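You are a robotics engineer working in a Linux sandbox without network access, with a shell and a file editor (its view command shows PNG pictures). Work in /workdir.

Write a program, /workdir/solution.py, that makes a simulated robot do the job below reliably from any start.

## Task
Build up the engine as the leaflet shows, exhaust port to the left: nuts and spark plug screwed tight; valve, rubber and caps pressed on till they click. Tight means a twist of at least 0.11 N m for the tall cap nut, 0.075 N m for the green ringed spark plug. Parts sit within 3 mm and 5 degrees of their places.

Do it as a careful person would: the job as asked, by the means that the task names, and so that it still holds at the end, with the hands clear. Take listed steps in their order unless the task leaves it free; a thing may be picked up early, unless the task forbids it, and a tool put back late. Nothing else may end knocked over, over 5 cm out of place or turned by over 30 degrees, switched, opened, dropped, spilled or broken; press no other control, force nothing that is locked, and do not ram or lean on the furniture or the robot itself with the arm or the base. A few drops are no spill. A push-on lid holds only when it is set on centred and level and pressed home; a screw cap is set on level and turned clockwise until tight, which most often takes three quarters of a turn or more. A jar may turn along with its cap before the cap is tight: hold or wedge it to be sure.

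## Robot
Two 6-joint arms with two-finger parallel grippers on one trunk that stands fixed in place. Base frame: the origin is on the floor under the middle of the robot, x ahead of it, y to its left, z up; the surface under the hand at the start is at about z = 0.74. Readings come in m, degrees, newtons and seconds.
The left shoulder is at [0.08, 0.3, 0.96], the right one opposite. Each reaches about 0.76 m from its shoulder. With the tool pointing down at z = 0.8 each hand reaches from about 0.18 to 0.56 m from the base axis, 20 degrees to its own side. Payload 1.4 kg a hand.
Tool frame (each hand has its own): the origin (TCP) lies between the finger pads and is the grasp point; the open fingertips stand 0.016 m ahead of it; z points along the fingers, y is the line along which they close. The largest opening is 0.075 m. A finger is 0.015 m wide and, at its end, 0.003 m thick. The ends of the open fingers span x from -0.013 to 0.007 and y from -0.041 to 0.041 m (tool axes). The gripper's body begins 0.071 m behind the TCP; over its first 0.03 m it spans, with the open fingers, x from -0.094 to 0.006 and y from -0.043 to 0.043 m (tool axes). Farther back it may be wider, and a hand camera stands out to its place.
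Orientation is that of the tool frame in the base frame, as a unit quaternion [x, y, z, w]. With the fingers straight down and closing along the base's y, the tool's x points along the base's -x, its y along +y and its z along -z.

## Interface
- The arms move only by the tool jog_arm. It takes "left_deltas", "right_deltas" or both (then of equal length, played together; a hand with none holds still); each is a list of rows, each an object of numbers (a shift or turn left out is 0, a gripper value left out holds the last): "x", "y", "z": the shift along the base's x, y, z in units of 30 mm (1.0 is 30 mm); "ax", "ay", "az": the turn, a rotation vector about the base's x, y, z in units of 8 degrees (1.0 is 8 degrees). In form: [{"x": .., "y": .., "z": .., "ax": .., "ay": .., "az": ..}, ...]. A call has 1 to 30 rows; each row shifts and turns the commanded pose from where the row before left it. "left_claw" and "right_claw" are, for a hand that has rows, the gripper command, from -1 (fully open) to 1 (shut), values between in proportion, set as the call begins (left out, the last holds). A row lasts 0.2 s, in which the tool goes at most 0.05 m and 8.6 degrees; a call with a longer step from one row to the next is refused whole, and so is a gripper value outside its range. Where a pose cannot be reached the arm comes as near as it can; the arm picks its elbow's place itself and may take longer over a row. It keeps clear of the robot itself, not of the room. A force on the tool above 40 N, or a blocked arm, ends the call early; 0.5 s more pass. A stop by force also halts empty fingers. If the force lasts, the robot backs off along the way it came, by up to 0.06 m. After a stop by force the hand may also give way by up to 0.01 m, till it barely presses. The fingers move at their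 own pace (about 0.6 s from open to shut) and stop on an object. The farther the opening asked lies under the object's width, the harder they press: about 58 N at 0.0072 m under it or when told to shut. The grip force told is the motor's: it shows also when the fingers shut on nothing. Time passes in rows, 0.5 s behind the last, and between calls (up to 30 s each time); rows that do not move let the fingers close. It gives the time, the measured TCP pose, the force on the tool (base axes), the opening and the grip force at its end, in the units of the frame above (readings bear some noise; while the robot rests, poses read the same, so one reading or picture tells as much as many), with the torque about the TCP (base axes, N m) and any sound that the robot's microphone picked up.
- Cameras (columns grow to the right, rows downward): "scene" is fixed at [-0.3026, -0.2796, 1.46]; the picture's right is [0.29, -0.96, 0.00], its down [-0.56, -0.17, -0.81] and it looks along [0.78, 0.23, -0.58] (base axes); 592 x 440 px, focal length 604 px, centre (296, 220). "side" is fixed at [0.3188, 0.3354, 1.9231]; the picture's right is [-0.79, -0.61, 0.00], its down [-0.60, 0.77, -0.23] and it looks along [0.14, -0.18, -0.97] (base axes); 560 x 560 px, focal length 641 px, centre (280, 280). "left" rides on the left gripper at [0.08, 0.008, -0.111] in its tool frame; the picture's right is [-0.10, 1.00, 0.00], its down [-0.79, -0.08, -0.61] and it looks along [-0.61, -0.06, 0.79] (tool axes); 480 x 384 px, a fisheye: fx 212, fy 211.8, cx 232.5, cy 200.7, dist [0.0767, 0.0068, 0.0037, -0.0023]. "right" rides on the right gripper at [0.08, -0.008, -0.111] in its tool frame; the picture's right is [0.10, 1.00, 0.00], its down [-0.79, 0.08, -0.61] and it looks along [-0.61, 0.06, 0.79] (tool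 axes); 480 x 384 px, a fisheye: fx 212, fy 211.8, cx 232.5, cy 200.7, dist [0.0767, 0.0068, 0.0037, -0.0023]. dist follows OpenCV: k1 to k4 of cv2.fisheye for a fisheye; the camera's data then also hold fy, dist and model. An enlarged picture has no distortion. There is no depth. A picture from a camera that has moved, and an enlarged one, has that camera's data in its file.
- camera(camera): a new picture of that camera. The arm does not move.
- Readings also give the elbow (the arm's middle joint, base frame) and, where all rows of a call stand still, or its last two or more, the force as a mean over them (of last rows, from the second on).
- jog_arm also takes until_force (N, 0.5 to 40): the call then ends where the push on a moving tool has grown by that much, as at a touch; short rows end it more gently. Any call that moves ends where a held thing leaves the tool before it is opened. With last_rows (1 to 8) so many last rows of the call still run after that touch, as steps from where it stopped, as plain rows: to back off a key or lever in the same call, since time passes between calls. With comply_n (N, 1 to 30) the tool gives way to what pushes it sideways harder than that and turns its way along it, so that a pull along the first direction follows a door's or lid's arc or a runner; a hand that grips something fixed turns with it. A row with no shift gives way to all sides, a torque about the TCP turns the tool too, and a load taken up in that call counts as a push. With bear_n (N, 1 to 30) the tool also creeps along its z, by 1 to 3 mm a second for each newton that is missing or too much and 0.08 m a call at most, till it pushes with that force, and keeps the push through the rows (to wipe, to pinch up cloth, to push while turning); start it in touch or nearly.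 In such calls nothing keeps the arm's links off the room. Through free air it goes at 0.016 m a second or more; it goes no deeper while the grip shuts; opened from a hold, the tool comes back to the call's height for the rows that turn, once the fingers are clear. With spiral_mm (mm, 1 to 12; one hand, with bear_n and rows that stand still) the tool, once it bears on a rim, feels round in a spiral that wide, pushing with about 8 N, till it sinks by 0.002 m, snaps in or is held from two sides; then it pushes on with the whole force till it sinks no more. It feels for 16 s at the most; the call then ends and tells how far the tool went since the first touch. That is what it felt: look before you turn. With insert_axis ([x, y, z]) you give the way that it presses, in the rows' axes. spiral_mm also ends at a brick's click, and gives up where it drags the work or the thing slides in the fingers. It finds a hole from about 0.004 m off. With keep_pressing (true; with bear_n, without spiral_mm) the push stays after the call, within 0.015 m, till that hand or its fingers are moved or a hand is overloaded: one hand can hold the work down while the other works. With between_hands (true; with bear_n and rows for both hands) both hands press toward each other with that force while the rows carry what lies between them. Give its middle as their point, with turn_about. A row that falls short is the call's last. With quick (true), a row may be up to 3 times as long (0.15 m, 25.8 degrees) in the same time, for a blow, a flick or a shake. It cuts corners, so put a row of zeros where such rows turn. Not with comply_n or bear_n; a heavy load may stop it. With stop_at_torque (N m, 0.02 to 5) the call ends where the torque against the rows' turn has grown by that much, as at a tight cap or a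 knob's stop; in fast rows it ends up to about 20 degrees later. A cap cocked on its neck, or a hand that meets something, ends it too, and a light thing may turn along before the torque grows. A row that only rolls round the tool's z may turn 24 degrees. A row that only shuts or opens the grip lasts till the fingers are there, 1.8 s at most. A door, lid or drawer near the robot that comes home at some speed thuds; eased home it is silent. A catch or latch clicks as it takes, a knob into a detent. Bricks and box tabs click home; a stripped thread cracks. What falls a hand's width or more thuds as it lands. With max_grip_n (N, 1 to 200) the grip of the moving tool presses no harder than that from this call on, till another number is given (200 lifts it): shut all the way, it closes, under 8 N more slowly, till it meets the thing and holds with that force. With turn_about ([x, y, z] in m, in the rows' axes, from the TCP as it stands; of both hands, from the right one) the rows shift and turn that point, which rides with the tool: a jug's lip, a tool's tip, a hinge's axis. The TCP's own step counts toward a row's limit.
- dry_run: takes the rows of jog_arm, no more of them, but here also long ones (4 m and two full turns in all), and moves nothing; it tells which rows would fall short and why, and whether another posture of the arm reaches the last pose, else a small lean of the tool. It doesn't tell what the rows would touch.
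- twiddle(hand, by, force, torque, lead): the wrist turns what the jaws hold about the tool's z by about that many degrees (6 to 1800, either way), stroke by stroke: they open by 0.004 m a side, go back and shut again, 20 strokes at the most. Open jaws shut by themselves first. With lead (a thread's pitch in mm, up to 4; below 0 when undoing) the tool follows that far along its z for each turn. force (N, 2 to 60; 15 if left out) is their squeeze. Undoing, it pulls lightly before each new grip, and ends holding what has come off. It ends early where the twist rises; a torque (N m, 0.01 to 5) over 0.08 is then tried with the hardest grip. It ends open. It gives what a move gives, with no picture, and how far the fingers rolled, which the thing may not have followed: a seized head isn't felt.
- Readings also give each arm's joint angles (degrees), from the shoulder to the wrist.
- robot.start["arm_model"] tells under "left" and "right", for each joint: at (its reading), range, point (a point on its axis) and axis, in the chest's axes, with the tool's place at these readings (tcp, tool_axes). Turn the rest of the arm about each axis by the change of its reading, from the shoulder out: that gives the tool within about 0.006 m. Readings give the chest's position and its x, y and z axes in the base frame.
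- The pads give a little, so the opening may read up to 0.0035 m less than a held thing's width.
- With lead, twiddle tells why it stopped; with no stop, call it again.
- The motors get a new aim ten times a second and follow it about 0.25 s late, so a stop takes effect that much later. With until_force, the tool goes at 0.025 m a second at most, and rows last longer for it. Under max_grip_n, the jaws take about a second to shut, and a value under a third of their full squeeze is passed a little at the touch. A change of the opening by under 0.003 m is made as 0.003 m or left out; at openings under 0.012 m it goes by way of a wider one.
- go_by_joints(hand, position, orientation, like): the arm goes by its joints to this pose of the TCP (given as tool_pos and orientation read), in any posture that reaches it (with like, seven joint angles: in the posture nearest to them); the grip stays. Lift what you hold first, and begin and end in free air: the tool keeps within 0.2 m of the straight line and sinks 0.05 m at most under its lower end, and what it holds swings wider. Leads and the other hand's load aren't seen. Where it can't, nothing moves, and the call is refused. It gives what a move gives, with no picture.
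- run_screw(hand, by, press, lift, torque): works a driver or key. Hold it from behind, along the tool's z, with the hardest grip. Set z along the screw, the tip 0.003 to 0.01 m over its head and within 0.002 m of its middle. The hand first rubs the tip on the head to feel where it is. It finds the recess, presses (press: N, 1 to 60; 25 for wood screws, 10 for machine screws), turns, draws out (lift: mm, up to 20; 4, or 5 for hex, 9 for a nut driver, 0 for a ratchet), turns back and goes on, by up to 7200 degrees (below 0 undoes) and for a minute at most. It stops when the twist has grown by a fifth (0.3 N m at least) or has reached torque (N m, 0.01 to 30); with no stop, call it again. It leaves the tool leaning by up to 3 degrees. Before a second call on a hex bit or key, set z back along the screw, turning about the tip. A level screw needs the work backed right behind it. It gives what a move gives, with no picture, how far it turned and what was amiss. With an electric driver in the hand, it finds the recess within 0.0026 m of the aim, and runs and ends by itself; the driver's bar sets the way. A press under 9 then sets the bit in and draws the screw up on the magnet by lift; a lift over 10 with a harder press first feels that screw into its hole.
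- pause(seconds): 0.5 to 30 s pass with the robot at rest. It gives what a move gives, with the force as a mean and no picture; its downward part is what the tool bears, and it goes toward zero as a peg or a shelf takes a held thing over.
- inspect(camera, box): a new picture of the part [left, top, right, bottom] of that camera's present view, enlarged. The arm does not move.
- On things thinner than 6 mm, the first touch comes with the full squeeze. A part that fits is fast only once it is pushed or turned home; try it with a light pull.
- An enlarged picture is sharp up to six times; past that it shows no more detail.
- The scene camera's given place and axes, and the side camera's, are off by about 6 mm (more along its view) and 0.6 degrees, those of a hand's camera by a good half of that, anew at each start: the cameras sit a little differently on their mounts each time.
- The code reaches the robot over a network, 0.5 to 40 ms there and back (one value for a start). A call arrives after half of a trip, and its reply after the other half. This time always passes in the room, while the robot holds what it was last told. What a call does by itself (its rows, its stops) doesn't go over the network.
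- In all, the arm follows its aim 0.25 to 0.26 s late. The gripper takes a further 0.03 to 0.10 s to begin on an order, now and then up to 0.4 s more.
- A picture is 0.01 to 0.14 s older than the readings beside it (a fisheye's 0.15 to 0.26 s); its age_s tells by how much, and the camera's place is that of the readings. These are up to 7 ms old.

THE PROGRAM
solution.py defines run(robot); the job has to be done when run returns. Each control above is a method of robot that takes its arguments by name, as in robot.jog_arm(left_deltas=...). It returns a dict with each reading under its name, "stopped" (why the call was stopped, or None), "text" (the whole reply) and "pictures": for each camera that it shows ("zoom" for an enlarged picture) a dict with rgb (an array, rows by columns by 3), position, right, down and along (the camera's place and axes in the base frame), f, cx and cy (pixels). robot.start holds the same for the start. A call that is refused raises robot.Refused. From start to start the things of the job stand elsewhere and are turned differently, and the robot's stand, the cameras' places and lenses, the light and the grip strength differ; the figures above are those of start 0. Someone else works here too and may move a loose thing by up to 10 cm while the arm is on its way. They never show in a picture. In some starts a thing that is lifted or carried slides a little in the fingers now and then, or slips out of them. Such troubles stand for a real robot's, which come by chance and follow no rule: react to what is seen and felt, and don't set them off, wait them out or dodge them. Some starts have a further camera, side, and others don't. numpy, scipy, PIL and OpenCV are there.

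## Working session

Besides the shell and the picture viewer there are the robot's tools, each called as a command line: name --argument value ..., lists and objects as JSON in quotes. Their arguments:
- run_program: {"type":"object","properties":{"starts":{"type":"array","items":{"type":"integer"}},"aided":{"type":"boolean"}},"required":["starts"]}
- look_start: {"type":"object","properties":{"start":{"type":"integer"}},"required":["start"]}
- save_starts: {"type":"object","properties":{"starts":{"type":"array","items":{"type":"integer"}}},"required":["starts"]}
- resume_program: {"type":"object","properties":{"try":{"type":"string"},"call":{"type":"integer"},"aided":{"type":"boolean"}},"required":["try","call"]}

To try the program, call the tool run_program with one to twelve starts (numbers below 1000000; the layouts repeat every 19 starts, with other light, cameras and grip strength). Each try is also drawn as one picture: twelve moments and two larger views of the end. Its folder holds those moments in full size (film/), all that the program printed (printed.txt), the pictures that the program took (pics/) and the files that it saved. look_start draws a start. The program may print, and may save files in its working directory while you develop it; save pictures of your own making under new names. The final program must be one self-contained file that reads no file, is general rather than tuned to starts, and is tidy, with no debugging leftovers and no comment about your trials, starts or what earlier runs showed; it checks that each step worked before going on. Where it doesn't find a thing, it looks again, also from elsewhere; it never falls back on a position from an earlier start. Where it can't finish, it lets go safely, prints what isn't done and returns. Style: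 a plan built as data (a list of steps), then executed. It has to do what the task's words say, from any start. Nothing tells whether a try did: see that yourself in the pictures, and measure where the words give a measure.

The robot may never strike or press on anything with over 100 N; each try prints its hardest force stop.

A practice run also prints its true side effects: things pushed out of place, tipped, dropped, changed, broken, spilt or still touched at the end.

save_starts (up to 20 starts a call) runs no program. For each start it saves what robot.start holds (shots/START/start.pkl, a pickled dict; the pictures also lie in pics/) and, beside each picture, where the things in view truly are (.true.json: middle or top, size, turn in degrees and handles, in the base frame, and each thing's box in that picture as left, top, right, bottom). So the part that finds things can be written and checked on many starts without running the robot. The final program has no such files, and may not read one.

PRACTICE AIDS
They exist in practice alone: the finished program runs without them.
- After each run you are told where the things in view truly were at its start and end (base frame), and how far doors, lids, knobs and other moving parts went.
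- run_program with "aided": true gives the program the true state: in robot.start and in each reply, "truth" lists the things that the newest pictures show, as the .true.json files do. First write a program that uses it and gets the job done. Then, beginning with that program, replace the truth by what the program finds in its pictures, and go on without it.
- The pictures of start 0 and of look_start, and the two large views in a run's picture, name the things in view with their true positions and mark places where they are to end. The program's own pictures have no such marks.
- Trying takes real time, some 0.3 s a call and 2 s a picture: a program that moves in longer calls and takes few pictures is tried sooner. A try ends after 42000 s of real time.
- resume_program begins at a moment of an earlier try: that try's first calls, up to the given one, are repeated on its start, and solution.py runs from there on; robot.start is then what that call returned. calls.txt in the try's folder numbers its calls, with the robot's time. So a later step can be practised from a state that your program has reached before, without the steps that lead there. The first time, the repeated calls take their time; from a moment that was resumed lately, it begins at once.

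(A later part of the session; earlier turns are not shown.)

```bash
cd /workdir; cat src/e_arm.py
```

```text
# ---------------------------------------------------------------- the room and the arms

class Body(Frame):
    """A thing with a shape and a pose."""

    def __init__(self, name, shape, T, parent=None, halo=-0.25 * MM):
        super().__init__(T, parent, shape)
        self.name, self.halo = name, halo

    def centre(self):
        return apply(self.world(), self.shape.middle)


def trunk_shape():
    s = Shape(10)
    s.box((-250, -431, 785), (150, 431, 850), "black")
    for side in (1, -1):
        s.lathe([(54, 850), (54, 1015)], "black", at(60, side * 300))
    s.box((-160, -50, 895), (-30, 50, 1500), "black")
    return s.finish()


class Room:
    """Everything that stands on or by the bench."""

    def __init__(self):
        self.trunk = Body("trunk", trunk_shape(), np.eye(4))
        self.bodies = []
        self.engine = None
        self.walls = np.zeros((0, 4))

    def clearance(self, balls, skip=(), table=True):
        """The least gap between the balls (rows of x, y, z and radius) and the things."""
        balls = balls.reshape(-1, 4)
        least = (balls[:, 2] - balls[:, 3]).min() - TABLE if table else 1.0
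        for wall in self.walls:
            least = min(least, (balls[:, :3] @ wall[:3] + wall[3] - balls[:, 3]).min())
        low, high = (balls[:, :3] - balls[:, 3:]).min(0), (balls[:, :3] + balls[:, 3:]).max(0)
        for body in self.bodies:
            centre = body.centre()
            if body not in skip and norm(centre - np.clip(centre, low, high)) < body.shape.radius + 0.04:
                least = min(least, body.shape.gap(apply(inv(body.world()), balls[:, :3]), balls[:, 3]))
        return least

    def touching(self, balls, skip):
        """For each set of balls: whether any of them is inside a thing."""
        hit = np.zeros(len(balls), bool)
        for body in self.bodies + [self.trunk]:
            near = np.linalg.norm(balls[:, 0, :3] - body.centre(), axis=1) < body.shape.radius + 0.22
            for chunk in np.array_split(np.flatnonzero(near & ~hit & (body not in skip)), len(balls) // 300 + 1):
                points, radii = apply(inv(body.world()), balls[chunk, :, :3]), balls[chunk, :, 3]
                inside = np.linalg.norm(points - np.clip(points, body.shape.low, body.shape.high), axis=2) <= radii
                inside[inside] = body.shape.distance(points[inside]) < radii[inside]
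                hit[chunk] = inside.any(1)
        return hit

    def floor(self, points):
        """The height of what there is to rest on under each point."""
        heights = np.full(points.shape[:-1], TABLE)
        for body in self.bodies:
            if body.shape.floors:
                local = apply(inv(body.world()), points)
                for x, y, wide, deep, top in body.shape.floors:
                    heights[(np.abs(local[..., 0] - x) < wide) & (np.abs(local[..., 1] - y) < deep)] = TABLE + top
        return heights

    def dropped(self, shape, T):
        """A pose, lowered or raised till the shape rests on something."""
        points = apply(T, shape.skin[:, :3])
        return shifted(T, Z * (self.floor(points) - points[:, 2]).max())


def carried(poses, balls):
    """Balls given in a frame, at each of its poses."""
    points = balls[:, :3] @ np.swapaxes(poses[..., :3, :3], -1, -2) + poses[..., None, :3, 3]
    return np.concatenate([points, np.broadcast_to(balls[:, 3:], points.shape[:-1] + (1,))], -1)


def hand_balls(opening):
    """Balls that cover the hand; those far from the fingertips are padded, since their place is less sure."""
    finger = FINGER_BALLS + [0, opening / 2, 0, 0]
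    balls = np.vstack([finger, finger * [1, -1, 1, 1], PALM_BALLS])
    balls[:, 3] += 0.03 * np.maximum(np.linalg.norm(balls[:, :3] * [1, 0, 1], axis=1) - 0.02, 0)
    return balls


def stance(yaw, pitch, roll=0.0):
    """Tool orientations that lean from straight down towards a heading, then roll about the fingers."""
    return turns(2, yaw) @ turns(1, -pitch) @ DOWN @ turns(2, roll)


def poses_of(positions, matrices):
    T = np.zeros(np.broadcast_shapes(np.shape(positions)[:-1], np.shape(matrices)[:-2]) + (4, 4))
    T[..., :3, :3], T[..., :3, 3], T[..., 3, 3] = matrices, positions, 1
    return T


FOLDED = np.radians([-5, -52, 130, 58, 90, 0])
ROOM_TO_LIMITS = 4 * DEG
MOST_OPEN = 0.075
JOINT_COST = np.array([1.5, 1.0, 1.0, 0.6, 0.6, 0.4])
UNLOADED = np.array([True, False, False, False, True, True])
JITTER = np.array([0.08, 0.13, 0.17, 0.2, 0.2, 0.3]) * DEG
TUG = np.array([1.7, 1.15, 1.15, 1.15, 1.15, 1.15])
STIFFNESS = np.array([80.0, 80.0, 80.0, 10.0, 10.0, 10.0])


class Arm:
    """One arm with its hand and camera. Poses are the true ones, as far as they are known."""

    def __init__(self, robot, side, room):
        self.robot, self.side, self.room = robot, side, room
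        self.linkage = Linkage(robot.start, side)
        self.lens = robot.start["pictures"][side]
        self.other = self.load = self.command = None
        self.gripped = 0.0
        self.fix, self.fixed_at = np.eye(4), FOLDED
        self.q, self.slack = FOLDED, np.zeros(6)
        self.adrift, self.clicks, self.bench = True, 0, None
        self.boost, self.tugged = TUG, np.zeros(6)
        self.droop, self.drag, self.lessons = np.radians([0, -0.3, 0, 0, 0, 0]), np.zeros(6), np.zeros(6)
        self.read(robot.start)
        axes = rot(rotvec(np.c_[self.lens["right"], self.lens["down"], self.lens["along"]]))
        self.mount = inv(self.told) @ pose(self.lens["position"], axes)

    # ---- readings

    def read(self, reply):
        self.reply = reply
        self.told = pose(reply[self.side + "_tool_pos"], Rotation.from_quat(reply[self.side + "_orientation"]).as_matrix())
        before, self.q = self.q, self.linkage.angles(reply[self.side + "_joint angles"], self.told[:3, 3])
        self.opening = float(reply[self.side + "_opening"])
        if self.command is None:
            self.command = self.q
        self.aim = self.command - self.burden(self.q)
        lead = self.aim - self.q
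        loose = np.where(np.abs(lead) > 0.15 * DEG, np.sign(lead), self.slack + (self.q - before) / (0.16 * DEG))
        self.slack = np.clip(np.where(UNLOADED, loose, lead / self.friction(self.q)), -1, 1)
        self.hand = Frame(self.correction(self.q) @ self.modelled())
        self.fingers = [Body("finger", shape, pose((0, side * self.opening / 2, 0)), self.hand, 0.6 * MM)
                        for side, shape in FINGERS.items()]
        self.palm = Body("palm", PALM, np.eye(4), self.hand, 3 * MM)
        if self.load is not None:
            self.load.parent = self.hand

    def modelled(self):
        return self.linkage.true(self.q, self.slack)[2]

    def correction(self, q):
        """What the last sighting of the engine added to the model; it fades away from that posture."""
        share = math.exp(-(norm(q - self.fixed_at) / 0.6) ** 2)
        anchor = self.linkage.links(self.fixed_at)[2]
        return blend(anchor, self.fix @ anchor, share) @ inv(anchor)

    def learn(self):
        """Keep what a fit has found of the hand's pose."""
        self.fix, self.fixed_at = self.hand.T @ inv(self.modelled()), self.q

    def postures(self, T):
        """The readings that give these poses of the hand, and the room left to the joints' limits."""
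        middle = self.linkage.readings(T.reshape(-1, 4, 4)[-1])[0]
        return self.linkage.readings(inv(self.correction(middle)) @ T)

    def heft(self, q):
        """The torque with which each joint carries the load."""
        if self.load is None:
            return 0.0
        points, axes, T = self.linkage.links(q)
        centre = (T @ np.r_[apply(self.load.T, self.load.shape.middle), 1])[..., None, :3]
        return self.load.kind.weight * np.cross(axes, centre - points)[..., 2]

    def friction(self, q):
        """How far the command must be ahead of each joint to keep it moving."""
        degrees = np.array([0.48, 0.35, 0.6, 1.0, 0.95, 0.74]) + np.abs(self.linkage.weight(q)) * [0, 0.12, 0.08, 0.25, 0, 0]
        return (degrees + np.abs(self.heft(q)) * np.array([0, 0.18, 0.13, 0.7, 0.7, 0.7])) * DEG + self.drag

    def burden(self, q):
        """How far the command must be ahead of each joint to carry the arm and its load."""
        return self.droop + self.heft(q) / STIFFNESS

    # ---- keeping clear

    def limb_balls(self, q):
        points, axes, _ = self.linkage.true(q)
        back = unit(points[..., 2, :] - points[..., 3, :])
        knee = points[..., 2, :] + 0.055 * np.cross(axes[..., 2, :], back)
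        spans = [(points[..., 1, :], points[..., 2, :], 5, 0.05), (knee, points[..., 3, :], 6, 0.045),
                 (points[..., 4, :], points[..., 4, :] - 0.06 * axes[..., 4, :], 3, 0.04)]
        return np.stack([np.concatenate([a + (b - a) * share, np.full(a.shape[:-1] + (1,), radius)], -1)
                         for a, b, count, radius in spans for share in np.linspace(0, 1, count)], -2)

    def outline(self, q):
        """A few coarse balls for the whole arm."""
        hand = np.array([(-0.04, 0, -0.15, 0.04), (-0.07, 0, -0.07, 0.06), (-0.02, 0, -0.07, 0.06),
                         (-0.01, 0, -0.015, 0.045), (0.04, 0, -0.122, 0.025), (0.088, 0, -0.122, 0.025)])
        if self.load is not None:
            hand = np.vstack([hand, np.r_[apply(self.load.T, self.load.shape.middle), self.load.shape.radius]])
        return np.concatenate([self.limb_balls(q), carried(self.linkage.true(q)[2], hand)], -2)

    def apart(self, q, other_q):
        """The least gap between the arms, beyond that which the robot keeps by itself."""
        a, b = self.outline(q).reshape(-1, 1, 4), self.other.outline(other_q).reshape(1, -1, 4)
        return float((np.linalg.norm(a[..., :3] - b[..., :3], axis=2) - a[..., 3] - b[..., 3]).min()) - 0.022

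    def clearance(self, q, opening=None, skip=(), table=True):
        """The least gap between the empty arm, in any of these postures, and the room or the trunk."""
        balls, limbs = hand_balls(self.opening if opening is None else opening), self.limb_balls(q)
        hand, told = carried(self.linkage.true(q)[2], balls), carried(self.linkage.links(q)[2], balls[:-6])
        outer = np.concatenate([part for one in (hand, told) for part in (one[..., ::4, :], one[..., -len(PALM_BALLS):, :])]
                               + [limbs[..., 6:, :] + [0, 0, 0, 0.01]], -2).reshape(-1, 4)
        least = min(self.room.trunk.shape.gap(outer[:, :3], outer[:, 3]) - 0.008,
                    self.room.clearance(limbs[..., 3:, :], skip) - 0.006)
        return least if least < 0 else min(least, self.room.clearance(hand, skip, table))

    def free(self, path):
        """The least gap on a way through open space, the load and the other arm included."""
        skip = [self.load]
        least = min(self.apart(path, self.other.q), self.clearance(path, skip=skip))
        if self.load is not None and least > 0:
            load = carried(self.linkage.true(path)[2] @ self.load.T, self.load.shape.skin)
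            outer = load.reshape(-1, 4)
            least = min(least, self.room.clearance(load, skip), self.room.trunk.shape.gap(outer[:, :3], outer[:, 3]))
        return least

    def divided(self, corners, shift, turn_by):
        """Postures along straight lines in joint space, close enough for the tool to move in such steps."""
        path = [corners[0][None]]
        for a, b in zip(corners, corners[1:]):
            T = self.linkage.links(np.linspace(a, b, 9))[2]
            steps = np.array([gap(P, Q) for P, Q in zip(T, T[1:])])
            count = 8 * max(np.linalg.norm(steps[:, :3], axis=1).max() / shift,
                            np.linalg.norm(steps[:, 3:], axis=1).max() / turn_by)
            path.append(np.linspace(a, b, int(count) + 2)[1:])
        return np.vstack(path)

    def detours(self, start, goal):
        yield []
        for lift in (8, 16, 28):
            up = np.array([0, -lift, 0, lift / 2, 0, 0]) * DEG
            yield [(start + goal) / 2 + up]
            yield [start + up]
            yield [goal + up]
            yield [start + up, goal + up]
        yield [np.r_[q[0], FOLDED[1:]] for q in (start, goal)]
        chance = np.random.default_rng(0)
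        for spread in np.linspace(0.1, 0.5, 60):
            up = np.array([0, -spread, 0, 0, 0, 0])
            yield [q + up + chance.normal(0, spread / 2, 6) for q in (start, goal)]

    def route(self, goal):
        """Corners in joint space of a free way to a posture."""
        ends = [min(self.free(q[None]), 0.02) - 0.003 for q in (self.q, goal)]
        limits = self.linkage.limits + [ROOM_TO_LIMITS, -ROOM_TO_LIMITS]
        for detour in self.detours(self.q, goal):
            corners = [self.q] + [np.clip(q, np.maximum(limits[:, 0], [-2, -2, 0.5, -2, 0, -3]), limits[:, 1])
                                  for q in detour] + [goal]
            path = self.divided(corners, 0.02, 8 * DEG)
            if (self.free(path[:3]) > min(ends) and self.free(path[-3:]) > min(ends)
                    and (len(path) < 7 or self.free(path[3:-3]) > max(min(ends), 0.012))):
                return corners
        raise Trouble(f"the {self.side} arm finds no free way")

    # ---- moving

    def play(self, aims, **options):
        """Command these postures, one a row. Tells why the arm stopped early, if it did."""
        rows, last, aims = [], self.linkage.links(self.command)[2], np.asarray(aims)
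        for T in self.linkage.links(aims + self.burden(aims))[2]:
            step = gap(last, T)
            count = int(max(norm(step[:3]) / 0.049, norm(step[3:]) / (8.5 * DEG))) + 1
            values = np.r_[step[:3] / 0.03, step[3:] / (8 * DEG)] / count
            for k in range(count):
                rows.append((dict(zip(("x", "y", "z", "ax", "ay", "az"), values.tolist())),
                             pose(last[:3, 3] + step[:3] * (k + 1) / count,
                                  rot(step[3:] * (k + 1) / count) @ last[:3, :3])))
            last = T
        for first in range(0, len(rows), 30):
            part = rows[first:first + 30]
            try:
                reply = self.robot.jog_arm(**{self.side + "_deltas": [row for row, _ in part]}, **options)
            except self.robot.Refused as refusal:
                return str(refusal)
            self.clicks += any(sound in reply["text"].partition("heard")[2] for sound in ("snap", "click"))
            trouble = reply["stopped"] or ("out of reach" if "out of reach" in reply["text"] else None)
            self.command = None if trouble else self.linkage.solve(part[-1][1])[0]
            self.read(reply)
            if trouble:
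                self.adrift = self.other.adrift = True
                return trouble
        return None

    def follow(self, path, rest=2, push=0.0, free=False, wait=0, **options):
        """Go along postures, with the command ahead of each joint by its friction and by a push."""
        path, self.tugged = np.vstack([self.q, path]), np.zeros(6)
        leads, lead = [], np.clip((self.aim - self.q) / self.friction(self.q), -1, 1)
        for k in range(1, len(path)):
            ahead = path[min(k + 2, len(path) - 1)] - path[k - 1]
            moving = np.minimum(np.abs(ahead) / (0.12 * DEG), 1) ** 2
            lead = moving * np.sign(ahead) + (1 - moving) * lead * 0.5
            leads.append(lead)
        aims = path[1:] + np.array(leads) * (self.friction(path[1:]) - self.linkage.errors[PLAY]) + push
        eased = [path[-1]] if self.load is not None and self.load.kind.weight else []
        trouble = self.play(np.vstack([self.q] * wait + [aims] + [aims[-1]] * rest + eased), **options)
        record('follow', self, path)
        if trouble:
            raise Trouble(f"the {self.side} arm was stopped: {trouble}")
        if free and rest > 1 and not eased:
            way = np.sign(path[-1] - path[-2]) * (np.abs(path[-1] - path[-2]) > 0.2 * DEG)
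            self.lessons += np.abs(way)
            change = np.abs(way) * np.clip(self.q - path[-1], -DEG, DEG) * np.maximum(1 / (self.lessons + 6), 0.04)
            self.droop, self.drag = self.droop - change, np.maximum(self.drag - change * way, -0.25 * DEG)

    def travel(self, goal, rest=2):
        """Go through open space to a posture."""
        if self.adrift:
            self.anchor()
        speed = 0.04 if self.load is None else 0.032
        self.follow(self.divided(self.route(goal), speed, 8 * DEG)[1:], rest, free=True)
        if np.abs(self.q - goal).max() > 6 * DEG:
            raise Trouble(f"the {self.side} arm did not get through")

    def anchor(self):
        """Set the command anew: the rows only add to it, and it is not known exactly at the start or after a stop."""
        T = self.linkage.links(self.command)[2]
        try:
            reply = self.robot.go_by_joints(hand=self.side, position=T[:3, 3].tolist(),
                                            orientation=Rotation.from_matrix(T[:3, :3]).as_quat().tolist(),
                                            like=list(self.reply[self.side + "_joint angles"]))
        except self.robot.Refused:
            return
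        self.adrift = False
        self.read(reply)

    def park(self):
        if np.abs(self.q - FOLDED).max() > 6 * DEG:
            self.travel(FOLDED, rest=0)

    def retreat(self):
        """Lift the hand and its load till they are clear of things."""
        for _ in range(6):
            if self.free(self.q[None]) > 0.006:
                return
            goal = shifted(self.hand.T, 0.025 * (exit_way(self.hand.T) if self.load is None else Z))
            if self.postures(goal)[1] < 0:
                return
            self.glide(goal, step=0.008, rest=1)

    def glide(self, goal, step=0.012, rest=2, free=False):
        """Go straight to a pose."""
        way = gap(self.hand.T, goal)
        count = int(max(norm(way[:3]) / step, norm(way[3:]) / (500 * step * DEG))) + 1
        path, room = self.postures(np.array([blend(self.hand.T, goal, (k + 1) / count) for k in range(count)]))
        if room.min() < -3 * DEG:
            raise Trouble(f"the {self.side} arm cannot reach")
        self.follow(path, rest, free=free)

    def sinking(self, point):
        """The way in which a point of the hand goes down when the shoulder alone turns."""
        return unit(self.linkage.jacobian(self.q, point)[:3, 1])

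    def nudge_by(self, error, point, weights):
        """Make up for a small shift and turn of a point of the hand, by a short tug on the fewest joints."""
        J, error, options = weights @ self.linkage.jacobian(self.q, point), weights @ error, []
        for chosen in itertools.product((0, 1), repeat=6):
            step = np.linalg.solve((J * chosen).T @ (J * chosen) + 1e-4 * np.eye(6), (J * chosen).T @ error)
            options.append((norm(error - J @ step) ** 2 + norm(J * chosen * JITTER) ** 2, step))
        step = min(options[1:], key=lambda option: option[0])[1]
        way, start, play = np.sign(step), self.q, self.linkage.errors[PLAY]
        link = start + play * self.slack
        end, friction = link + step - play * way, self.friction(start) * way
        boost = np.where(way * self.tugged > 0, self.boost, TUG)
        tug, hold = (np.where(step, end + friction * share, self.aim) for share in (boost, 0.55))
        self.play([tug, tug, hold])
        share = (self.q + play * self.slack - link) / np.where(step, step, np.nan)
        trace('   step', self.side, step / DEG, 'share', share, 'boost', boost, 'friction', friction / DEG)
        boost = np.clip(boost + 0.16 * (share < 0.35) - 0.16 * (share > 1.5), TUG - 0.3, TUG + 0.65)
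        self.boost, self.tugged = np.where(step, boost, self.boost), np.where(step, way, self.tugged)

    def settle(self, goal, tolerance=1.2 * MM, tries=4):
        """Bring the fingertips close to where a pose puts them."""
        weights = np.diag([1, 1, 1, 0.02, 0.02, 0.02])
        for _ in range(tries):
            error = gap(self.hand.T, goal)
            trace('settle', weights @ error * 1000)
            if norm(weights @ error) < tolerance:
                break
            self.nudge_by(error, self.hand.T[:3, 3], weights)

    def sink(self, point, depth):
        """Lower a point of the hand by turning the shoulder alone, which keeps it from straying sideways."""
        rate = -self.linkage.jacobian(self.q, point)[2, 1]
        end, lead = self.q[1] + depth / rate, self.friction(self.q)[1] * 1.1
        aims = np.tile(self.q + (self.aim - self.q) * 0.5, (6, 1))
        for _ in range(2 + bool(np.any(self.heft(self.q)))):
            aims[:, 1] = np.interp(range(6), (0, 4), (self.q[1], end)) + lead
            self.play(aims)
            trace('  sink', depth * 1000, 'short', (end - self.q[1]) * rate * 1000)
            if (end - self.q[1]) * rate < 2.5 * MM:
                break
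            lead += min(end - self.q[1], 0.6 * DEG)

    def leaning(self, force, point):
        """The lead of the command with which a point of the hand pushes with a force."""
        torque = self.linkage.jacobian(self.q, point)[:3].T @ force
        return torque / STIFFNESS

    def shake(self, point, radius, twist, force):
        """Stir a point of the hand round in small circles, and twist it to and fro, while it pushes down."""
        shares = np.abs(np.sin(np.linspace(0, math.pi, 22)[1:])) ** 0.5
        circles = [shifted(about(point, rot(Z * twist * share * math.sin(k * 0.6))) @ self.hand.T,
                           radius * share * compass(k * math.pi / 4)) for k, share in enumerate(shares)]
        push = np.outer(np.maximum.accumulate(shares), self.leaning(-force * Z, point))
        self.follow(self.postures(np.array(circles))[0], rest=1, push=push)
        trace('  shake', force, G6(circles[-1], self.hand.T))
        self.play([self.q])

    def press(self, point, force):
        """Push a point of the hand down with a force, and ease off again."""
        if self.adrift:
            self.anchor()
        start, lead = self.q, self.leaning(-force * Z, point)
        way = gap(*self.linkage.links(np.array([start, start + lead]))[2])
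        shares = np.linspace(0, 1, min(int(max(norm(way[:3]) / 0.03, norm(way[3:]) / (6 * DEG))) + 2, 14))
        self.play(start + np.r_[shares[1:], 1, 1, shares[-2::-1]][:, None] * lead)

    def claw(self, opening, force=200):
        """The order to open or shut the fingers; they press with this force at the most."""
        return {self.side + "_claw": float(np.clip(1 - 2 * opening / MOST_OPEN, -1, 1)), "max_grip_n": force}

    def has_lost(self):
        return self.load is not None and self.opening < 0.4 * self.gripped

    def jaws(self, opening, force=200, rows=1):
        return self.play([self.aim] * rows, **self.claw(opening, force))

    # ---- seeing

    def box_round(self, centre, half):
        """The box of the fisheye picture whose enlargement covers a square, given as slopes off the axis."""
        lens = self.lens
        matrix = np.array([[lens["f"], 0, lens["cx"]], [0, lens.get("fy", lens["f"]), lens["cy"]], [0, 0, 1.0]])
        dist, size = np.array(lens["dist"], float), lens["rgb"].shape[1::-1]
        corners = np.array([[-1, -1], [1, -1], [1, 1], [-1, 1.0]])
        pixels = cv2.fisheye.distortPoints((centre + half * corners)[None], matrix, dist)[0]
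        box = np.array([max(pixels[0, 0], pixels[3, 0]), max(pixels[0, 1], pixels[1, 1]),
                        min(pixels[1, 0], pixels[2, 0]), min(pixels[2, 1], pixels[3, 1])])
        box[:2] = np.clip(box[:2], 0, np.array(size) - 20.0)
        box[2:] = np.clip(box[2:], box[:2] + 20, size)
        return box.tolist()

    def picture(self, point, radius):
        """An enlarged picture of the ball round a point."""
        local = apply(inv(self.hand.T @ self.mount), point)
        depth = max(local[2], 0.03)
        half = min(max(radius * norm(local) / depth ** 2, 0.17), 1.1)
        reply = self.robot.inspect(camera=self.side, box=self.box_round(np.clip(local[:2] / depth, -1.3, 1.3), half))
        view = View(reply["pictures"]["zoom"], Frame(self.mount, self.hand))
        view.arm, view.covers = self, self.fingers + [self.palm]
        view.limbs = np.vstack([self.limb_balls(self.q)[:11], self.other.outline(self.other.q)])
        return view

    def cover(self):
        """The arm as another camera sees it."""
        return self.fingers + [self.palm, Body("camera", CAMERA, np.eye(4), self.hand, 2 * MM)]

    def viewpoints(self, point, far, rise, want=None):
        """Postures from which the camera sees a point past the fingers, the most convenient first."""
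        outward = heading(point - self.linkage.foot)
        yaw, pitch, roll, distance = (a.ravel() for a in np.meshgrid(
            outward + np.arange(-180, 180, 15) * DEG, np.arange(90 - rise[1], 91 - rise[0], 8) * DEG,
            np.array([-70, -35, 0, 35, 70]) * DEG, np.linspace(*far, 4)))
        R = stance(yaw, pitch, roll)
        eyes = point - R[:, :, 2] * distance[:, None]
        R = R @ turns(1, np.array(11 * DEG))
        q, room = self.linkage.readings(poses_of(eyes - R @ self.mount[:3, 3], R))
        cost = np.linalg.norm((q - self.q) * JOINT_COST, axis=1) + 8 * (distance - far[0])
        if want is not None:
            cost += want(eyes)
        order = [k for k in np.argsort(cost) if room[k] > 2 * ROOM_TO_LIMITS]
        return q[order], eyes[order]

    def face(self, point, far=(0.2, 0.32), rise=(35, 90), want=None, sees=None, avoid=None):
        """Take the camera to where it sees a point. Tells whether there is such a place."""
        ways = 0
        for q, eye in zip(*self.viewpoints(point, far, rise, want)):
            if avoid is not None and self.apart(q, avoid) < 0.008:
                continue
            if (sees is None or sees(eye)) and self.free(q[None]) > 0.025:
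                try:
                    self.travel(q, rest=3)
                    return True
                except Trouble:
                    ways += 1
                    if ways > 2:
                        break
        return False
```

```bash
cd /workdir; cat src/g_parts.py
```

```text
# ---------------------------------------------------------------- the parts, and how they may be held

ANY_LEAN, ALL_ROUND, STEEP = range(-96, 102, 6), range(-176, 181, 8), range(-24, 66, 6)


def pinch(centre, across, width, reach, leans, cost=0.0):
    """Holds that close along a line through a part (mm), with the fingertips reaching so far past it.

    A lean is the tool's angle from the part's axis; above zero the hand's camera is on the low side."""
    holds = []
    for lean in leans:
        R = stance(heading(across) - math.pi / 2, lean * DEG)
        position = np.array(centre) - R @ [min(2.4 - 0.8 * reach, 0), 0, 16 - reach]
        holds.append((pose(position * MM, R), width * MM, cost))
    return holds


def round_pinch(height, width, reach, cost=0.0, leans=ANY_LEAN):
    return pinch((0, 0, height), Y, width, reach, leans, cost)


def end_pinch(length, reach):
    """Holds on the two ends of a part that lies."""
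    middle = Z * length / 2
    return [(about(middle * MM, rot(X * way * math.pi / 2)) @ T, width, cost)
            for T, width, cost in pinch(middle, Y, length, reach, [0], 0.3) for way in (1, -1)]


def disc_pinch(width, depth, leans, cost):
    """Holds on the rim of a disc, with the fingers' lowest corner so deep under its lower face (mm)."""
    holds = []
    for lean in leans:
        R = stance(0.0, lean * DEG)
        corner = np.array([FINGER_EDGE * np.clip(lean / 15, -1, 1), 0, 16])
        position = -R @ corner
        position[2] = -depth - (np.array([(x, 0, 16) for x in (FINGER_EDGE, -FINGER_EDGE)]) @ R[2]).min()
        holds.append((pose(position * MM, R), width * MM, cost))
    return holds


def fin_pinch(x, end):
    """Holds on the end of one of the head's fins, which stands at this x and reaches to this y (mm)."""
    return [(shifted(turn(Z, math.pi / 2) @ T, np.array([x, overlap - end, 0]) * MM), width, cost)
            for overlap, height, cost in ((11, 13.5, 0), (7, 13.5, 0.8), (11, 17, 1))
            for T, width, _ in disc_pinch(3, -height, range(30, 66, 3), 0)]


def wall_pinch(bore, outside, top, depth, sides, leans):
    """Holds with one finger in a bore and one outside, their lowest corner so deep under the top (mm)."""
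    holds = []
    blade = np.vstack([[(FINGER_EDGE, 0, -59), (FINGER_EDGE, 0, 16)], np.c_[FINGER[:, 1], 0 * FINGER[:, 1], FINGER[:, 0]]])
    for side, way, lean in itertools.product(sides, (1, -1), leans):
        out = compass(side * DEG)
        R = stance(heading(way * out) - math.pi / 2, lean * DEG)
        along, z = blade @ R.T @ np.cross(out, Z), blade @ R[2]
        low = z.argmin()
        rim = z[low] + depth
        ends = [np.interp(rim, z[part], along[part]) for part in (slice(low, None, -1), slice(low, None))]
        inner = math.sqrt(bore ** 2 - ((ends[0] - ends[1]) / 2) ** 2)
        position = out * (inner + outside) / 2 - np.cross(out, Z) * np.mean(ends) + Z * (top - rim)
        holds.append((pose(position * MM, R), (outside - inner) * MM, abs(lean - 20) / 60))
    return holds


def gasket_pinch(bore, outside):
    """Holds on the wall of a gasket: deep ones for the rack, and shallow ones in case it lies on the bare bench."""
    shallow = wall_pinch(bore, outside, 0.75, 0, [0], range(-12, 40, 6))
    return wall_pinch(bore, outside, 0.75, 5.5, [0], STEEP) + [(T, width, 12 + cost) for T, width, cost in shallow]


def tipped(shape, tilt, spin=0.0):
    """The pose of a shape that is spun, then tipped over by so many degrees, and set down on the origin."""
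    R = rot(Y * tilt * DEG) @ rot(Z * spin * DEG)
    return pose([*-(R @ shape.middle)[:2], -(shape.corners @ R[2]).min()], R)


MARGINS = (7 * MM, 4.5 * MM, 3 * MM)


class Sort:
    """A sort of thing: its shape, how many turns about z leave it the same (0 if round), and its colours.

    It may lie in each of its rests (tilt and spin), or lean on something at one of its slants. With a lift,
    it may lie that much higher, on something that it hides. After each of its twin turns it looks much the same."""

    def __init__(self, name, shape, order, hues, count=1, rests=((0, 0),), slants=(), lift=0.0, twins=()):
        self.name, self.shape, self.order, self.hues, self.count, self.lift = name, shape, order, hues, count, lift
        self.rests = [tipped(shape, *rest) for rest in rests]
        self.twins = [about(shape.middle * Z, rot(np.array(twin) * DEG)) for twin in twins]
        self.slants = [tipped(shape, tilt, 30) for tilt in slants]

    def turned(self, rest, step):
        order = self.order if abs(rest[2, 2]) > 0.99 else 1
        return [turn(Z, yaw) @ rest for yaw in (np.arange(0, 2 * math.pi / order - 0.01, step) if order else [0.0])]


class Kind(Sort):
    """A sort of part. Its frame has z up as it sits in the engine, and the origin at its lower end.

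    Its drags are holds that serve only to slide it over the bench."""

    def __init__(self, name, shape, order, hues, holds, grip, weight=0.0, drags=(), **more):
        super().__init__(name, shape, order, hues, **more)
        self.grip, self.weight = grip, weight
        self.spins = poses_of(np.zeros(3), turns(2, np.arange(order or 24) * 2 * math.pi / (order or 24)))
        self.holds, self.widths, self.costs = (np.array(column) for column in zip(*holds, *drags))
        self.drags = np.arange(len(self.holds)) >= len(holds)
        balls = hand_balls(self.widths.min() + 2 * MARGINS[-1])
        ways = np.array([rot(X * a) @ (x, 0, z) for a in (-0.5, -0.1, 0.1, 0.5) for x, z in polygon(1.0, 72)])
        self.extremes = balls[np.unique((ways @ balls[:, :3].T + balls[:, 3]).argmax(1))]


GREY, YELLOW, WOOD = ["grey"], ["yellow", "wood"], ["wood"]
SLANTS = (66, 78, 102, 114, 126)
QUARTERS, FLIP = [90 * Z, 180 * Z, 270 * Z], [180 * X]

BLOCK = Sort("block", block_shape(), 1, WOOD, twins=QUARTERS)
BOARD = Sort("board", board_shape(), 1, WOOD, twins=[180 * Z])
RACK = Sort("rack", rack_shape(), 2, WOOD)
LEAFLET = Sort("leaflet", leaflet_shape(), 1, GREY)

OIL_CAP = Kind("oil cap", oil_cap_shape(), 0, YELLOW, round_pinch(17, 26, 5, 0, ALL_ROUND) + end_pinch(24.2, 3), 40,
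               rests=[(0, 0), (180, 0), (90, 0)], slants=(60,), twins=FLIP)
VALVE = Kind("valve", valve_shape(), 2, GREY,
             pinch((0, 0, 30.5), Y, 48, 4, ANY_LEAN) + pinch((0, 0, 30.5), X, 44, 4, ANY_LEAN, 0.3)
             + [hold for a in range(0, 180, 15) for hold in pinch((0, 0, 41), compass(a * DEG), 26, 3, STEEP, 0.5)],
             40, rests=[(0, 0), (52.4, 0), (72.9, 90), (180, 0)], twins=[90 * Z])
RUBBER = Kind("rubber", rubber_shape(), 0, GREY, round_pinch(21, 36.7, 7) + round_pinch(15, 36.7, 3, 0.5, ALL_ROUND), 30,
              rests=[(0, 0), (180, 0), (90, 0)], twins=FLIP)
DOWEL = Kind("dowel", dowel_shape(), 0, GREY, round_pinch(10.5, 10, 4.5) + round_pinch(10, 10, 2, 0.6, ALL_ROUND)
             + end_pinch(16, 2), 40,
             count=2, rests=[(0, 0), (90, 0)])
BASE_GASKET = Kind("base gasket", gasket_shape(86, 26.6, 5.4, "green"), 4, ["green"],
                   gasket_pinch(26.6, 43), 20, lift=0.014)
BARREL = Kind("barrel", barrel_shape(True), 1, GREY, wall_pinch(21.2, 47, 74, 13, [0, 90, 180, 270], STEEP), 200, 6.3,
              twins=QUARTERS)
HEAD_GASKET = Kind("head gasket", gasket_shape(80, 22, 4, "copper"), 4, ["copper"],
                   gasket_pinch(22, 40), 20, lift=0.014)
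HEAD = Kind("head", head_shape(), 2, GREY, pinch((0, 0, 27), X, 33.2, 9, STEEP), 200, 3.0, twins=[90 * Z],
            drags=fin_pinch(0, 46) + fin_pinch(43, 40) + fin_pinch(-43, 40))
WASHER = Kind("washer", washer_shape(), 0, YELLOW, disc_pinch(16, 3.5, STEEP, 0) + disc_pinch(16, 1.5, STEEP, 0.4)
              + disc_pinch(16, -0.4, STEEP, 1.2), 40, count=4)
NUT = Kind("nut", nut_shape(), 0, GREY, round_pinch(19, 15, 3) + round_pinch(13, 15, 2.5, 0.5, ALL_ROUND)
           + round_pinch(6, 15, 2.5, 0.8, ALL_ROUND) + end_pinch(26, 2), 40,
           count=4, rests=[(0, 0), (90, 30)], slants=SLANTS, twins=FLIP)
PLUG = Kind("plug", plug_shape(), 0, GREY, round_pinch(46, 12, 4) + round_pinch(56, 12, 3, 0.6, ALL_ROUND)
            + round_pinch(24.5, 23, 3, 0.6, ALL_ROUND), 200,
            rests=[(90, 30), (98, 30)], slants=(0, 20, 40, *SLANTS))
PLUG_CAP = Kind("plug cap", plug_cap_shape(), 0, ["scarlet", "red"], round_pinch(27, 21, 5) + round_pinch(18, 21, 3, 0.5, ALL_ROUND)
                + end_pinch(46, 3), 40,
                rests=[(0, 0), (90, 0)], slants=SLANTS, twins=FLIP)

BARE_BARREL, PORT = barrel_shape(False), port_shape(Shape(1.5))

Thread = collections.namedtuple("Thread", "height opening grip twist")
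THREADS = {NUT: Thread(22, 0.024, 22, 0.11), PLUG: Thread(48, 0.024, 30, 0.075)}
PRESS_OPENINGS = {VALVE: 0.019, RUBBER: 0.028}
STRADDLE = 0.016
ATTEMPTS = 6


class Part(Body):
    fuzz = 0.8

    def __init__(self, kind, T):
        super().__init__(kind.name, kind.shape, T)
        self.kind, self.fitted, self.shunned = kind, False, 0.0

    def place(self, T):
        self.T = T.copy() if self.parent is None else inv(self.parent.world()) @ T

    def over(self, T):
        """A pose for it, but spun as it is now if it is round."""
        return T if self.kind.order else pose(T[:3, 3], swing(self.world()[:3, 2], T[:3, 2]) @ self.world()[:3, :3])

    def spun_to(self, T):
        """Its pose in its parent's frame, but spun like another such pose if it is round."""
        return self.T if self.kind.order else pose(self.T[:3, 3], swing(T[:3, 2], self.T[:3, 2]) @ T[:3, :3])

    def spun(self, motions):
        """These motions, and for a six-sided part also those that spin it."""
        T = self.world()
        spins = (0, 15, 30, 45) if self.kind in (NUT, PLUG) else (0,)
        return [motion @ about(T[:3, 3], rot(T[:3, 2] * a * DEG)) for motion in motions for a in spins]

    def hand_over(self, parent):
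        self.T = self.world() if parent is None else inv(parent.world()) @ self.world()
        self.parent = parent


# ---------------------------------------------------------------- planning a move

HOVER = 0.035
REGRASP_COST = 2.5


def exit_way(T):
    """The most upward way in the plane of the fingers."""
    return unit(Z - T[..., 2:3, 1] * T[..., :3, 1])


def strain(q, room):
    """How awkward these postures are."""
    cost = 2 * np.exp(-np.maximum(room, 0) / (8 * DEG)) + 0.1 * (q[:, 5] / 1.5) ** 2 + 0.15 * (q[:, 4] - math.pi / 2) ** 2
    return np.where(room > 2 * DEG, cost, np.inf)


def skews_by(yaws, rolls):
    return np.array([about(0.012 * Z, rot(np.array([a, 0, b]) * DEG)) for a in yaws for b in rolls])


STRAIGHT, ASKEW = skews_by([0], [0]), skews_by(range(-45, 46, 15), range(-30, 31, 15))


class Station:
    """The ways in which one arm can hold a part at one pose, and what each costs.

    With skews, the fingers may close askew, so that the part has to turn to them. If the arm has the part
    already, that hold is the only one."""

    def __init__(self, arm, part, T, rise=HOVER, taking=True, extra=None, skews=STRAIGHT, dragging=False):
        self.arm, self.part, self.kind, self.T, self.taking = arm, part, part.kind, T, taking
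        kind = part.kind
        holds, self.widths, self.leeway = kind.holds, kind.widths, 0.0
        costs = np.where(kind.drags == dragging, kind.costs + part.shunned, np.inf)
        if arm.load is part:
            holds, self.widths, costs, self.leeway = inv(part.T)[None], [arm.opening + MM], np.zeros(1), 1.5 * MM
        self.poses = (T @ kind.spins[:, None] @ holds[:, None, None] @ skews).reshape(len(holds), -1, 4, 4)
        self.skews = np.tile(skews, (len(kind.spins), 1, 1))
        self.askew = np.linalg.norm(rotvec(self.skews[:, :3, :3]), axis=1)
        self.rise = rise * exit_way(self.poses)
        self.costs, self.openings = np.full(self.poses.shape[:2], np.inf), np.zeros(self.poses.shape[:2])
        low = (self.poses[..., 2, :3] @ kind.extremes[:, :3].T - kind.extremes[:, 3]).min(-1)
        low += self.poses[..., 2, 3] - TABLE + self.leeway
        able = (low > 0) & (np.abs(self.poses[..., 2, 1]) < 0.66) & (costs[:, None] < np.inf)
        poses = self.poses[able]
        q, room = arm.linkage.readings(poses)
        room = np.minimum(room, arm.linkage.readings(poses_of(poses[:, :3, 3] + self.rise[able], poses[:, :3, :3]))[1])
        self.costs[able] = (strain(q, room) + np.exp(-low[able] / (1.5 * MM)) + 6 * poses[:, 2, 1] ** 2
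                            + (0 if extra is None else extra(arm, poses)))
        self.costs += costs[:, None] / 2 + self.askew / (12 * DEG)

    def screen(self):
        """Rule out at once the holds in which the hand is plainly inside something."""
        for hold, width in enumerate(self.widths):
            able = np.flatnonzero(np.isfinite(self.costs[hold]))
            balls = hand_balls(width + 2 * MARGINS[-1])
            balls = carried(self.poses[hold, able], np.vstack([balls[:-len(PALM_BALLS):5], balls[-len(PALM_BALLS):]]))
            self.costs[hold, able[self.arm.room.touching(balls, [self.part])]] = np.inf
        return self

    def check(self, hold, spin):
        """Add what the things round about cost."""
        T, best, askew = self.poses[hold, spin], np.inf, self.askew[spin] > 0
        path = self.arm.linkage.readings(np.array([shifted(T, k * self.rise[hold, spin]) for k in (0, 0.3, 1)]))[0]
        shut = min(self.arm.room.clearance(carried(T, hand_balls(self.widths[hold])), [self.part], table=False),
                   self.arm.apart(path, FOLDED) - 0.005)
        for margin in (11 * MM,) * int(askew) + MARGINS if self.taking else MARGINS[-1:]:
            opening = min(self.widths[hold] + 2 * margin, MOST_OPEN)
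            balls = carried(T, hand_balls(opening))
            least = min(shut, self.arm.clearance(path, opening, [] if askew else [self.part], table=False)) + self.leeway
            if least > 0 and (balls[:, 2] - balls[:, 3]).min() + self.leeway > TABLE:
                cost = 2 * math.exp(-least / (2.5 * MM)) + self.taking * max(MARGINS[0] - margin, 0) * 120
                if cost < best:
                    best, self.openings[hold, spin] = cost, opening
            if least > 6 * MM or least < -9 * MM:
                break
        if self.taking and best < np.inf:
            eye = apply(shifted(T, self.rise[hold, spin]), self.arm.mount[:3, 3])
            ring = apply(self.T, self.kind.shape.middle) + level(polygon(0.5 * self.kind.shape.radius, 5), 0)
            best += 1.5 * np.mean(~unhidden(eye, ring, [body for body in self.arm.room.bodies if body is not self.part]))
        self.costs[hold, spin] += best
        self.openings[hold, spin] = max(self.openings[hold, spin], MM)

    def confirm(self, hold):
        """Check the best spin for a hold against the things round about. Tells whether it already was."""
        spin = int(self.costs[hold].argmin())
        known = self.openings[hold, spin] > 0
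        if not known:
            self.check(hold, spin)
        return known

    def best(self):
        """How the part that the arm has is best spun here; None if it cannot be brought here."""
        while self.costs.min() < np.inf:
            if self.confirm(0):
                return self.kind.spins[self.costs.argmin()]
        return None


def best_touch(arms, poses, costs, opening, skip, rise=HOVER):
    """The arm and the pose, out of these, that are the best for reaching something with the empty hand."""
    options = []
    for arm in arms:
        q, room = arm.linkage.readings(poses)
        above, more = arm.linkage.readings(poses_of(poses[:, :3, 3] + rise * exit_way(poses), poses[:, :3, :3]))
        cost = costs + strain(q, np.minimum(room, more))
        options += [(cost[k], arm, poses[k], np.linspace(q[k], above[k], 3)) for k in np.flatnonzero(cost < np.inf)]
    best = np.inf, None, None
    for cost, arm, T, path in sorted(options, key=lambda option: option[0]):
        if cost > best[0]:
            break
        least = arm.clearance(path, opening, skip)
        if least > 0.3 * MM and cost + 2 * math.exp(-least / (2.5 * MM)) < best[0]:
            best = cost + 2 * math.exp(-least / (2.5 * MM)), arm, T
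    return best[1:]


class Move:
    """One arm's way to take a part at one station and to put it down at another."""

    def __init__(self, source, target, hold):
        self.arm, self.final, self.hold, self.width = source.arm, not target.taking, hold, source.widths[hold]
        first, second = (int(station.costs[hold].argmin()) for station in (source, target))
        self.grasp, self.skew = inv(source.T) @ source.poses[hold, first], source.skews[first]
        self.opening, self.drag = source.openings[hold, first], source.kind.drags[hold]
        self.goal = target.poses[hold, second] @ inv(self.grasp @ inv(self.skew))


def free_spots(room, arms, part):
    """Places where a part may be put down: some for each arm, and some for both. Gaskets go on their rack."""
    racks = [body for body in room.bodies if part.kind.lift and getattr(body, "kind", None) is RACK]
    others = [body for body in room.bodies if body is not part and body not in racks]
    spots = [apply(rack.T, (x, 0, part.kind.lift)) for rack in racks for x in np.linspace(-0.075, 0.075, 7)]
    spots = [(spot, min(body.shape.gap(apply(inv(body.world()), spot[None]), np.zeros(1)) for body in others) - 0.05) for spot in spots]
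    if any(free > 0 for _, free in spots):
        return [(spot, free) for spot, free in spots if free > 0]
    grid = np.array(list(itertools.product(*(np.arange(a + 0.04, b - 0.04, 0.012) for a, b in zip(*BENCH)))))
    points = apply(room.engine.T, level(grid, 0))
    free = np.min([points @ wall[:3] + wall[3] for wall in room.walls] + [grid[:, 1] - BENCH[0][1] - 0.01], axis=0)
    for body in room.bodies:
        if body is not part:
            hull = ConvexHull(apply(body.world(), body.shape.corners)[:, :2]).equations
            free = np.minimum(free, (points[:, :2] @ hull[:, :2].T + hull[:, 2]).max(1))
    free -= part.shape.radius * 0.8
    reaches = [np.linalg.norm((points - arm.linkage.foot)[:, :2], axis=1) for arm in arms]
    unfit, spots = (free < 0.006) | (points[:, 0] < 0.2 + part.shape.radius), []
    for reach in [np.max(reaches, 0), *reaches] * 5:
        worth = np.where(unfit | (reach > 0.66), -np.inf, np.minimum(free, 0.04) / 0.04 - ((reach - 0.42) / 0.17) ** 2)
        if worth.max() > -np.inf:
            spots.append((points[worth.argmax()], free[worth.argmax()]))
            unfit |= np.linalg.norm(points - spots[-1][0], axis=1) < 0.045
    return spots


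def stopovers(room, arms, part):
    """Poses in which a part may rest between two holds, each with its cost."""
    for spot, free in free_spots(room, arms, part):
        for rest in part.kind.rests:
            for T in part.kind.turned(rest, 30 * DEG):
                yield shifted(T, spot), REGRASP_COST + 2 * math.exp(-free / 0.015)


def way_down(arm):
    """The pose in which an arm best sets its load on the bench, however it holds it."""
    part, balls, options = arm.load, hand_balls(arm.opening + 2 * MARGINS[-1]), []
    ups = np.vstack([(rest @ part.kind.spins)[:, 2, :3] for rest in part.kind.rests])
    for spot, free in free_spots(arm.room, [arm], part)[:6]:
        yaw, pitch, roll = (a.ravel() * DEG for a in np.meshgrid(range(-90, 91, 30), range(-30, 91, 8), range(-180, 180, 15)))
        T = poses_of(np.zeros(3), stance(heading(spot - arm.linkage.foot) + yaw, pitch, roll))
        load = T @ part.T
        lowest = (load[:, 2, :3] @ part.shape.corners.T).min(1) + load[:, 2, 3]
        fall = np.maximum(lowest - (T[:, 2, :3] @ balls[:, :3].T - balls[:, 3]).min(1), 0)
        T[:, :3, 3] = spot - (load @ np.r_[part.shape.middle, 1])[:, :3] * [1, 1, 0] + np.outer(fall - lowest, Z)
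        tilt = np.arccos(np.minimum(load[:, 2, :3] @ ups.T, 1).max(1))
        cost = strain(*arm.linkage.readings(T)) + tilt / (8 * DEG) + fall / (3 * MM) + 2 * math.exp(-free / 0.015)
        options += [(cost[k], T[k]) for k in np.argsort(cost)[:60] if cost[k] < np.inf]
    for _, T in sorted(options, key=lambda option: option[0]):
        path, room = arm.linkage.readings(np.array([T, shifted(T, HOVER * Z)]))
        if room.min() > 2 * DEG and arm.clearance(path, arm.opening + 0.012, [part], table=False) > 2 * MM:
            return T @ part.T
    raise Trouble(f"there is no room to put the {part.name} down")


def cheapest_way(stations, tolls, goals, most):
    """The cheapest chain of moves from the first station of an arm to its goal, and its cost."""
    costs = np.array([[station.costs.min(1) for station in row] for row in stations])
    while True:
        rested, layers, ends = np.r_[0, np.full(len(tolls) - 1, np.inf)], [], []
        for _ in range(most):
            taken = rested[:, None] + costs
            put = (taken.min(1)[:, None] + costs).transpose(1, 0, 2).reshape(len(tolls), -1)
            ends.append(taken.min(1) + [goal.costs.min(1) for goal in goals])
            layers.append((taken.argmin(1), put.argmin(1)))
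            rested = put.min(1) + tolls
        if np.min(ends) == np.inf:
            return [], np.inf
        last, side, hold = np.unravel_index(np.argmin(ends), np.shape(ends))
        target, chain, sure = goals[side], [], True
        for layer in range(last, -1, -1):
            node = layers[layer][0][side, hold]
            chain.insert(0, (stations[side][node], target, hold))
            sure &= stations[side][node].confirm(hold) & target.confirm(hold)
            costs[side, node, hold] = stations[side][node].costs[hold].min()
            if target in stations[side]:
                costs[side, stations[side].index(target), hold] = target.costs[hold].min()
            if layer:
                side, hold = divmod(layers[layer - 1][1][node], costs.shape[2])
                target = stations[side][node]
        if sure:
            return [Move(*link) for link in chain], float(np.min(ends))


def plan_moves(arms, part, goals):
    """The moves that bring a part to a goal: at once if that is easy, else by putting it down on the way."""
    stations = [[Station(arm, part, part.T).screen()] for arm in arms]
    moves, cost = cheapest_way(stations, [np.inf], goals, 1)
    if cost > REGRASP_COST + 1.5:
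        stops = list(stopovers(arms[0].room, arms, part))
        tolls = [np.inf] + [toll for _, toll in stops]
        for arm, row in zip(arms, stations):
            row += [Station(arm, part, T) for T, _ in stops]
        moves, cost = cheapest_way(stations, tolls, goals, 4)
        if cost > 2 * REGRASP_COST + 3 and not part.kind.lift:
            for arm, row in zip(arms, stations):
                row[0] = Station(arm, part, part.T, skews=ASKEW).screen()
            moves, cost = cheapest_way(stations, tolls, goals, 4)
    return moves, cost


def plan_drag(arm, part):
    """The move by which an arm takes hold of a part to slide it, or None."""
    station = Station(arm, part, part.T, skews=skews_by(range(-42, 43, 7), range(-49, 50, 7)), dragging=True).screen()
    while station.costs.min() < np.inf:
        hold = int(station.costs.min(1).argmin())
        if station.confirm(hold):
            return Move(station, station, hold)
    return None


def way_nearer(arm, part):
    """The motions that slide a part, which the hand has hold of, to an easy reach with its y towards the shoulder."""
    centre, shares, options = part.centre(), np.linspace(0, 1, 7)[1:], []
    rim = np.c_[level(np.vstack([polygon(0.05, 12), [0, 0]]), -0.002), np.full(13, 0.013)]
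    for length, way in itertools.product(np.arange(0.03, 0.26, 0.02), level(polygon(1.0, 36), 0)):
        out = centre + length * way - arm.linkage.foot
        balls = rim + np.c_[centre + length * np.outer(np.linspace(0.2, 1, 9), way), np.zeros(9)][:, None]
        free = arm.room.clearance(balls, [part], table=False) if norm(out[:2]) < 0.72 else -1
        for twist in np.arange(-90, 91, 10) * DEG if free > 0 else ():
            askew = wrap(heading(part.T[:3, 1]) + twist - heading(out), math.pi)
            cost = ((norm(out[:2]) - 0.52) / 0.07) ** 2 + (askew / 0.5) ** 2 + twist ** 2 + 4 * length
            options.append((cost + 3 * math.exp(-free / 0.012), length * way, twist))
    for _, shift, twist in sorted(options, key=lambda option: option[0]):
        motions = np.array([shifted(about(centre, rot(Z * twist * share)), shift * share) for share in shares])
        path, room = arm.postures(motions @ arm.hand.T)
        if room[0] > 0 and room[1:].min() > 4 * DEG and arm.clearance(path[1:], 0.02, [part], table=False) > 2 * MM:
            return motions
    raise Trouble(f"there is no room to slide the {part.name}")


def plan_aside(arms, part):
    """The move that takes a part to a free spot, or None."""
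    stations = [[Station(arm, part, part.T).screen()] for arm in arms]
    ways = [(toll, *cheapest_way(stations, [np.inf], [Station(arm, part, T) for arm in arms], 1))
            for T, toll in stopovers(arms[0].room, arms, part) if norm(T[:3, 3] - part.T[:3, 3]) > 0.06]
    moves = min(ways, key=lambda way: way[0] + way[2], default=(0, [], 0))[1]
    return moves[0] if moves else None
```

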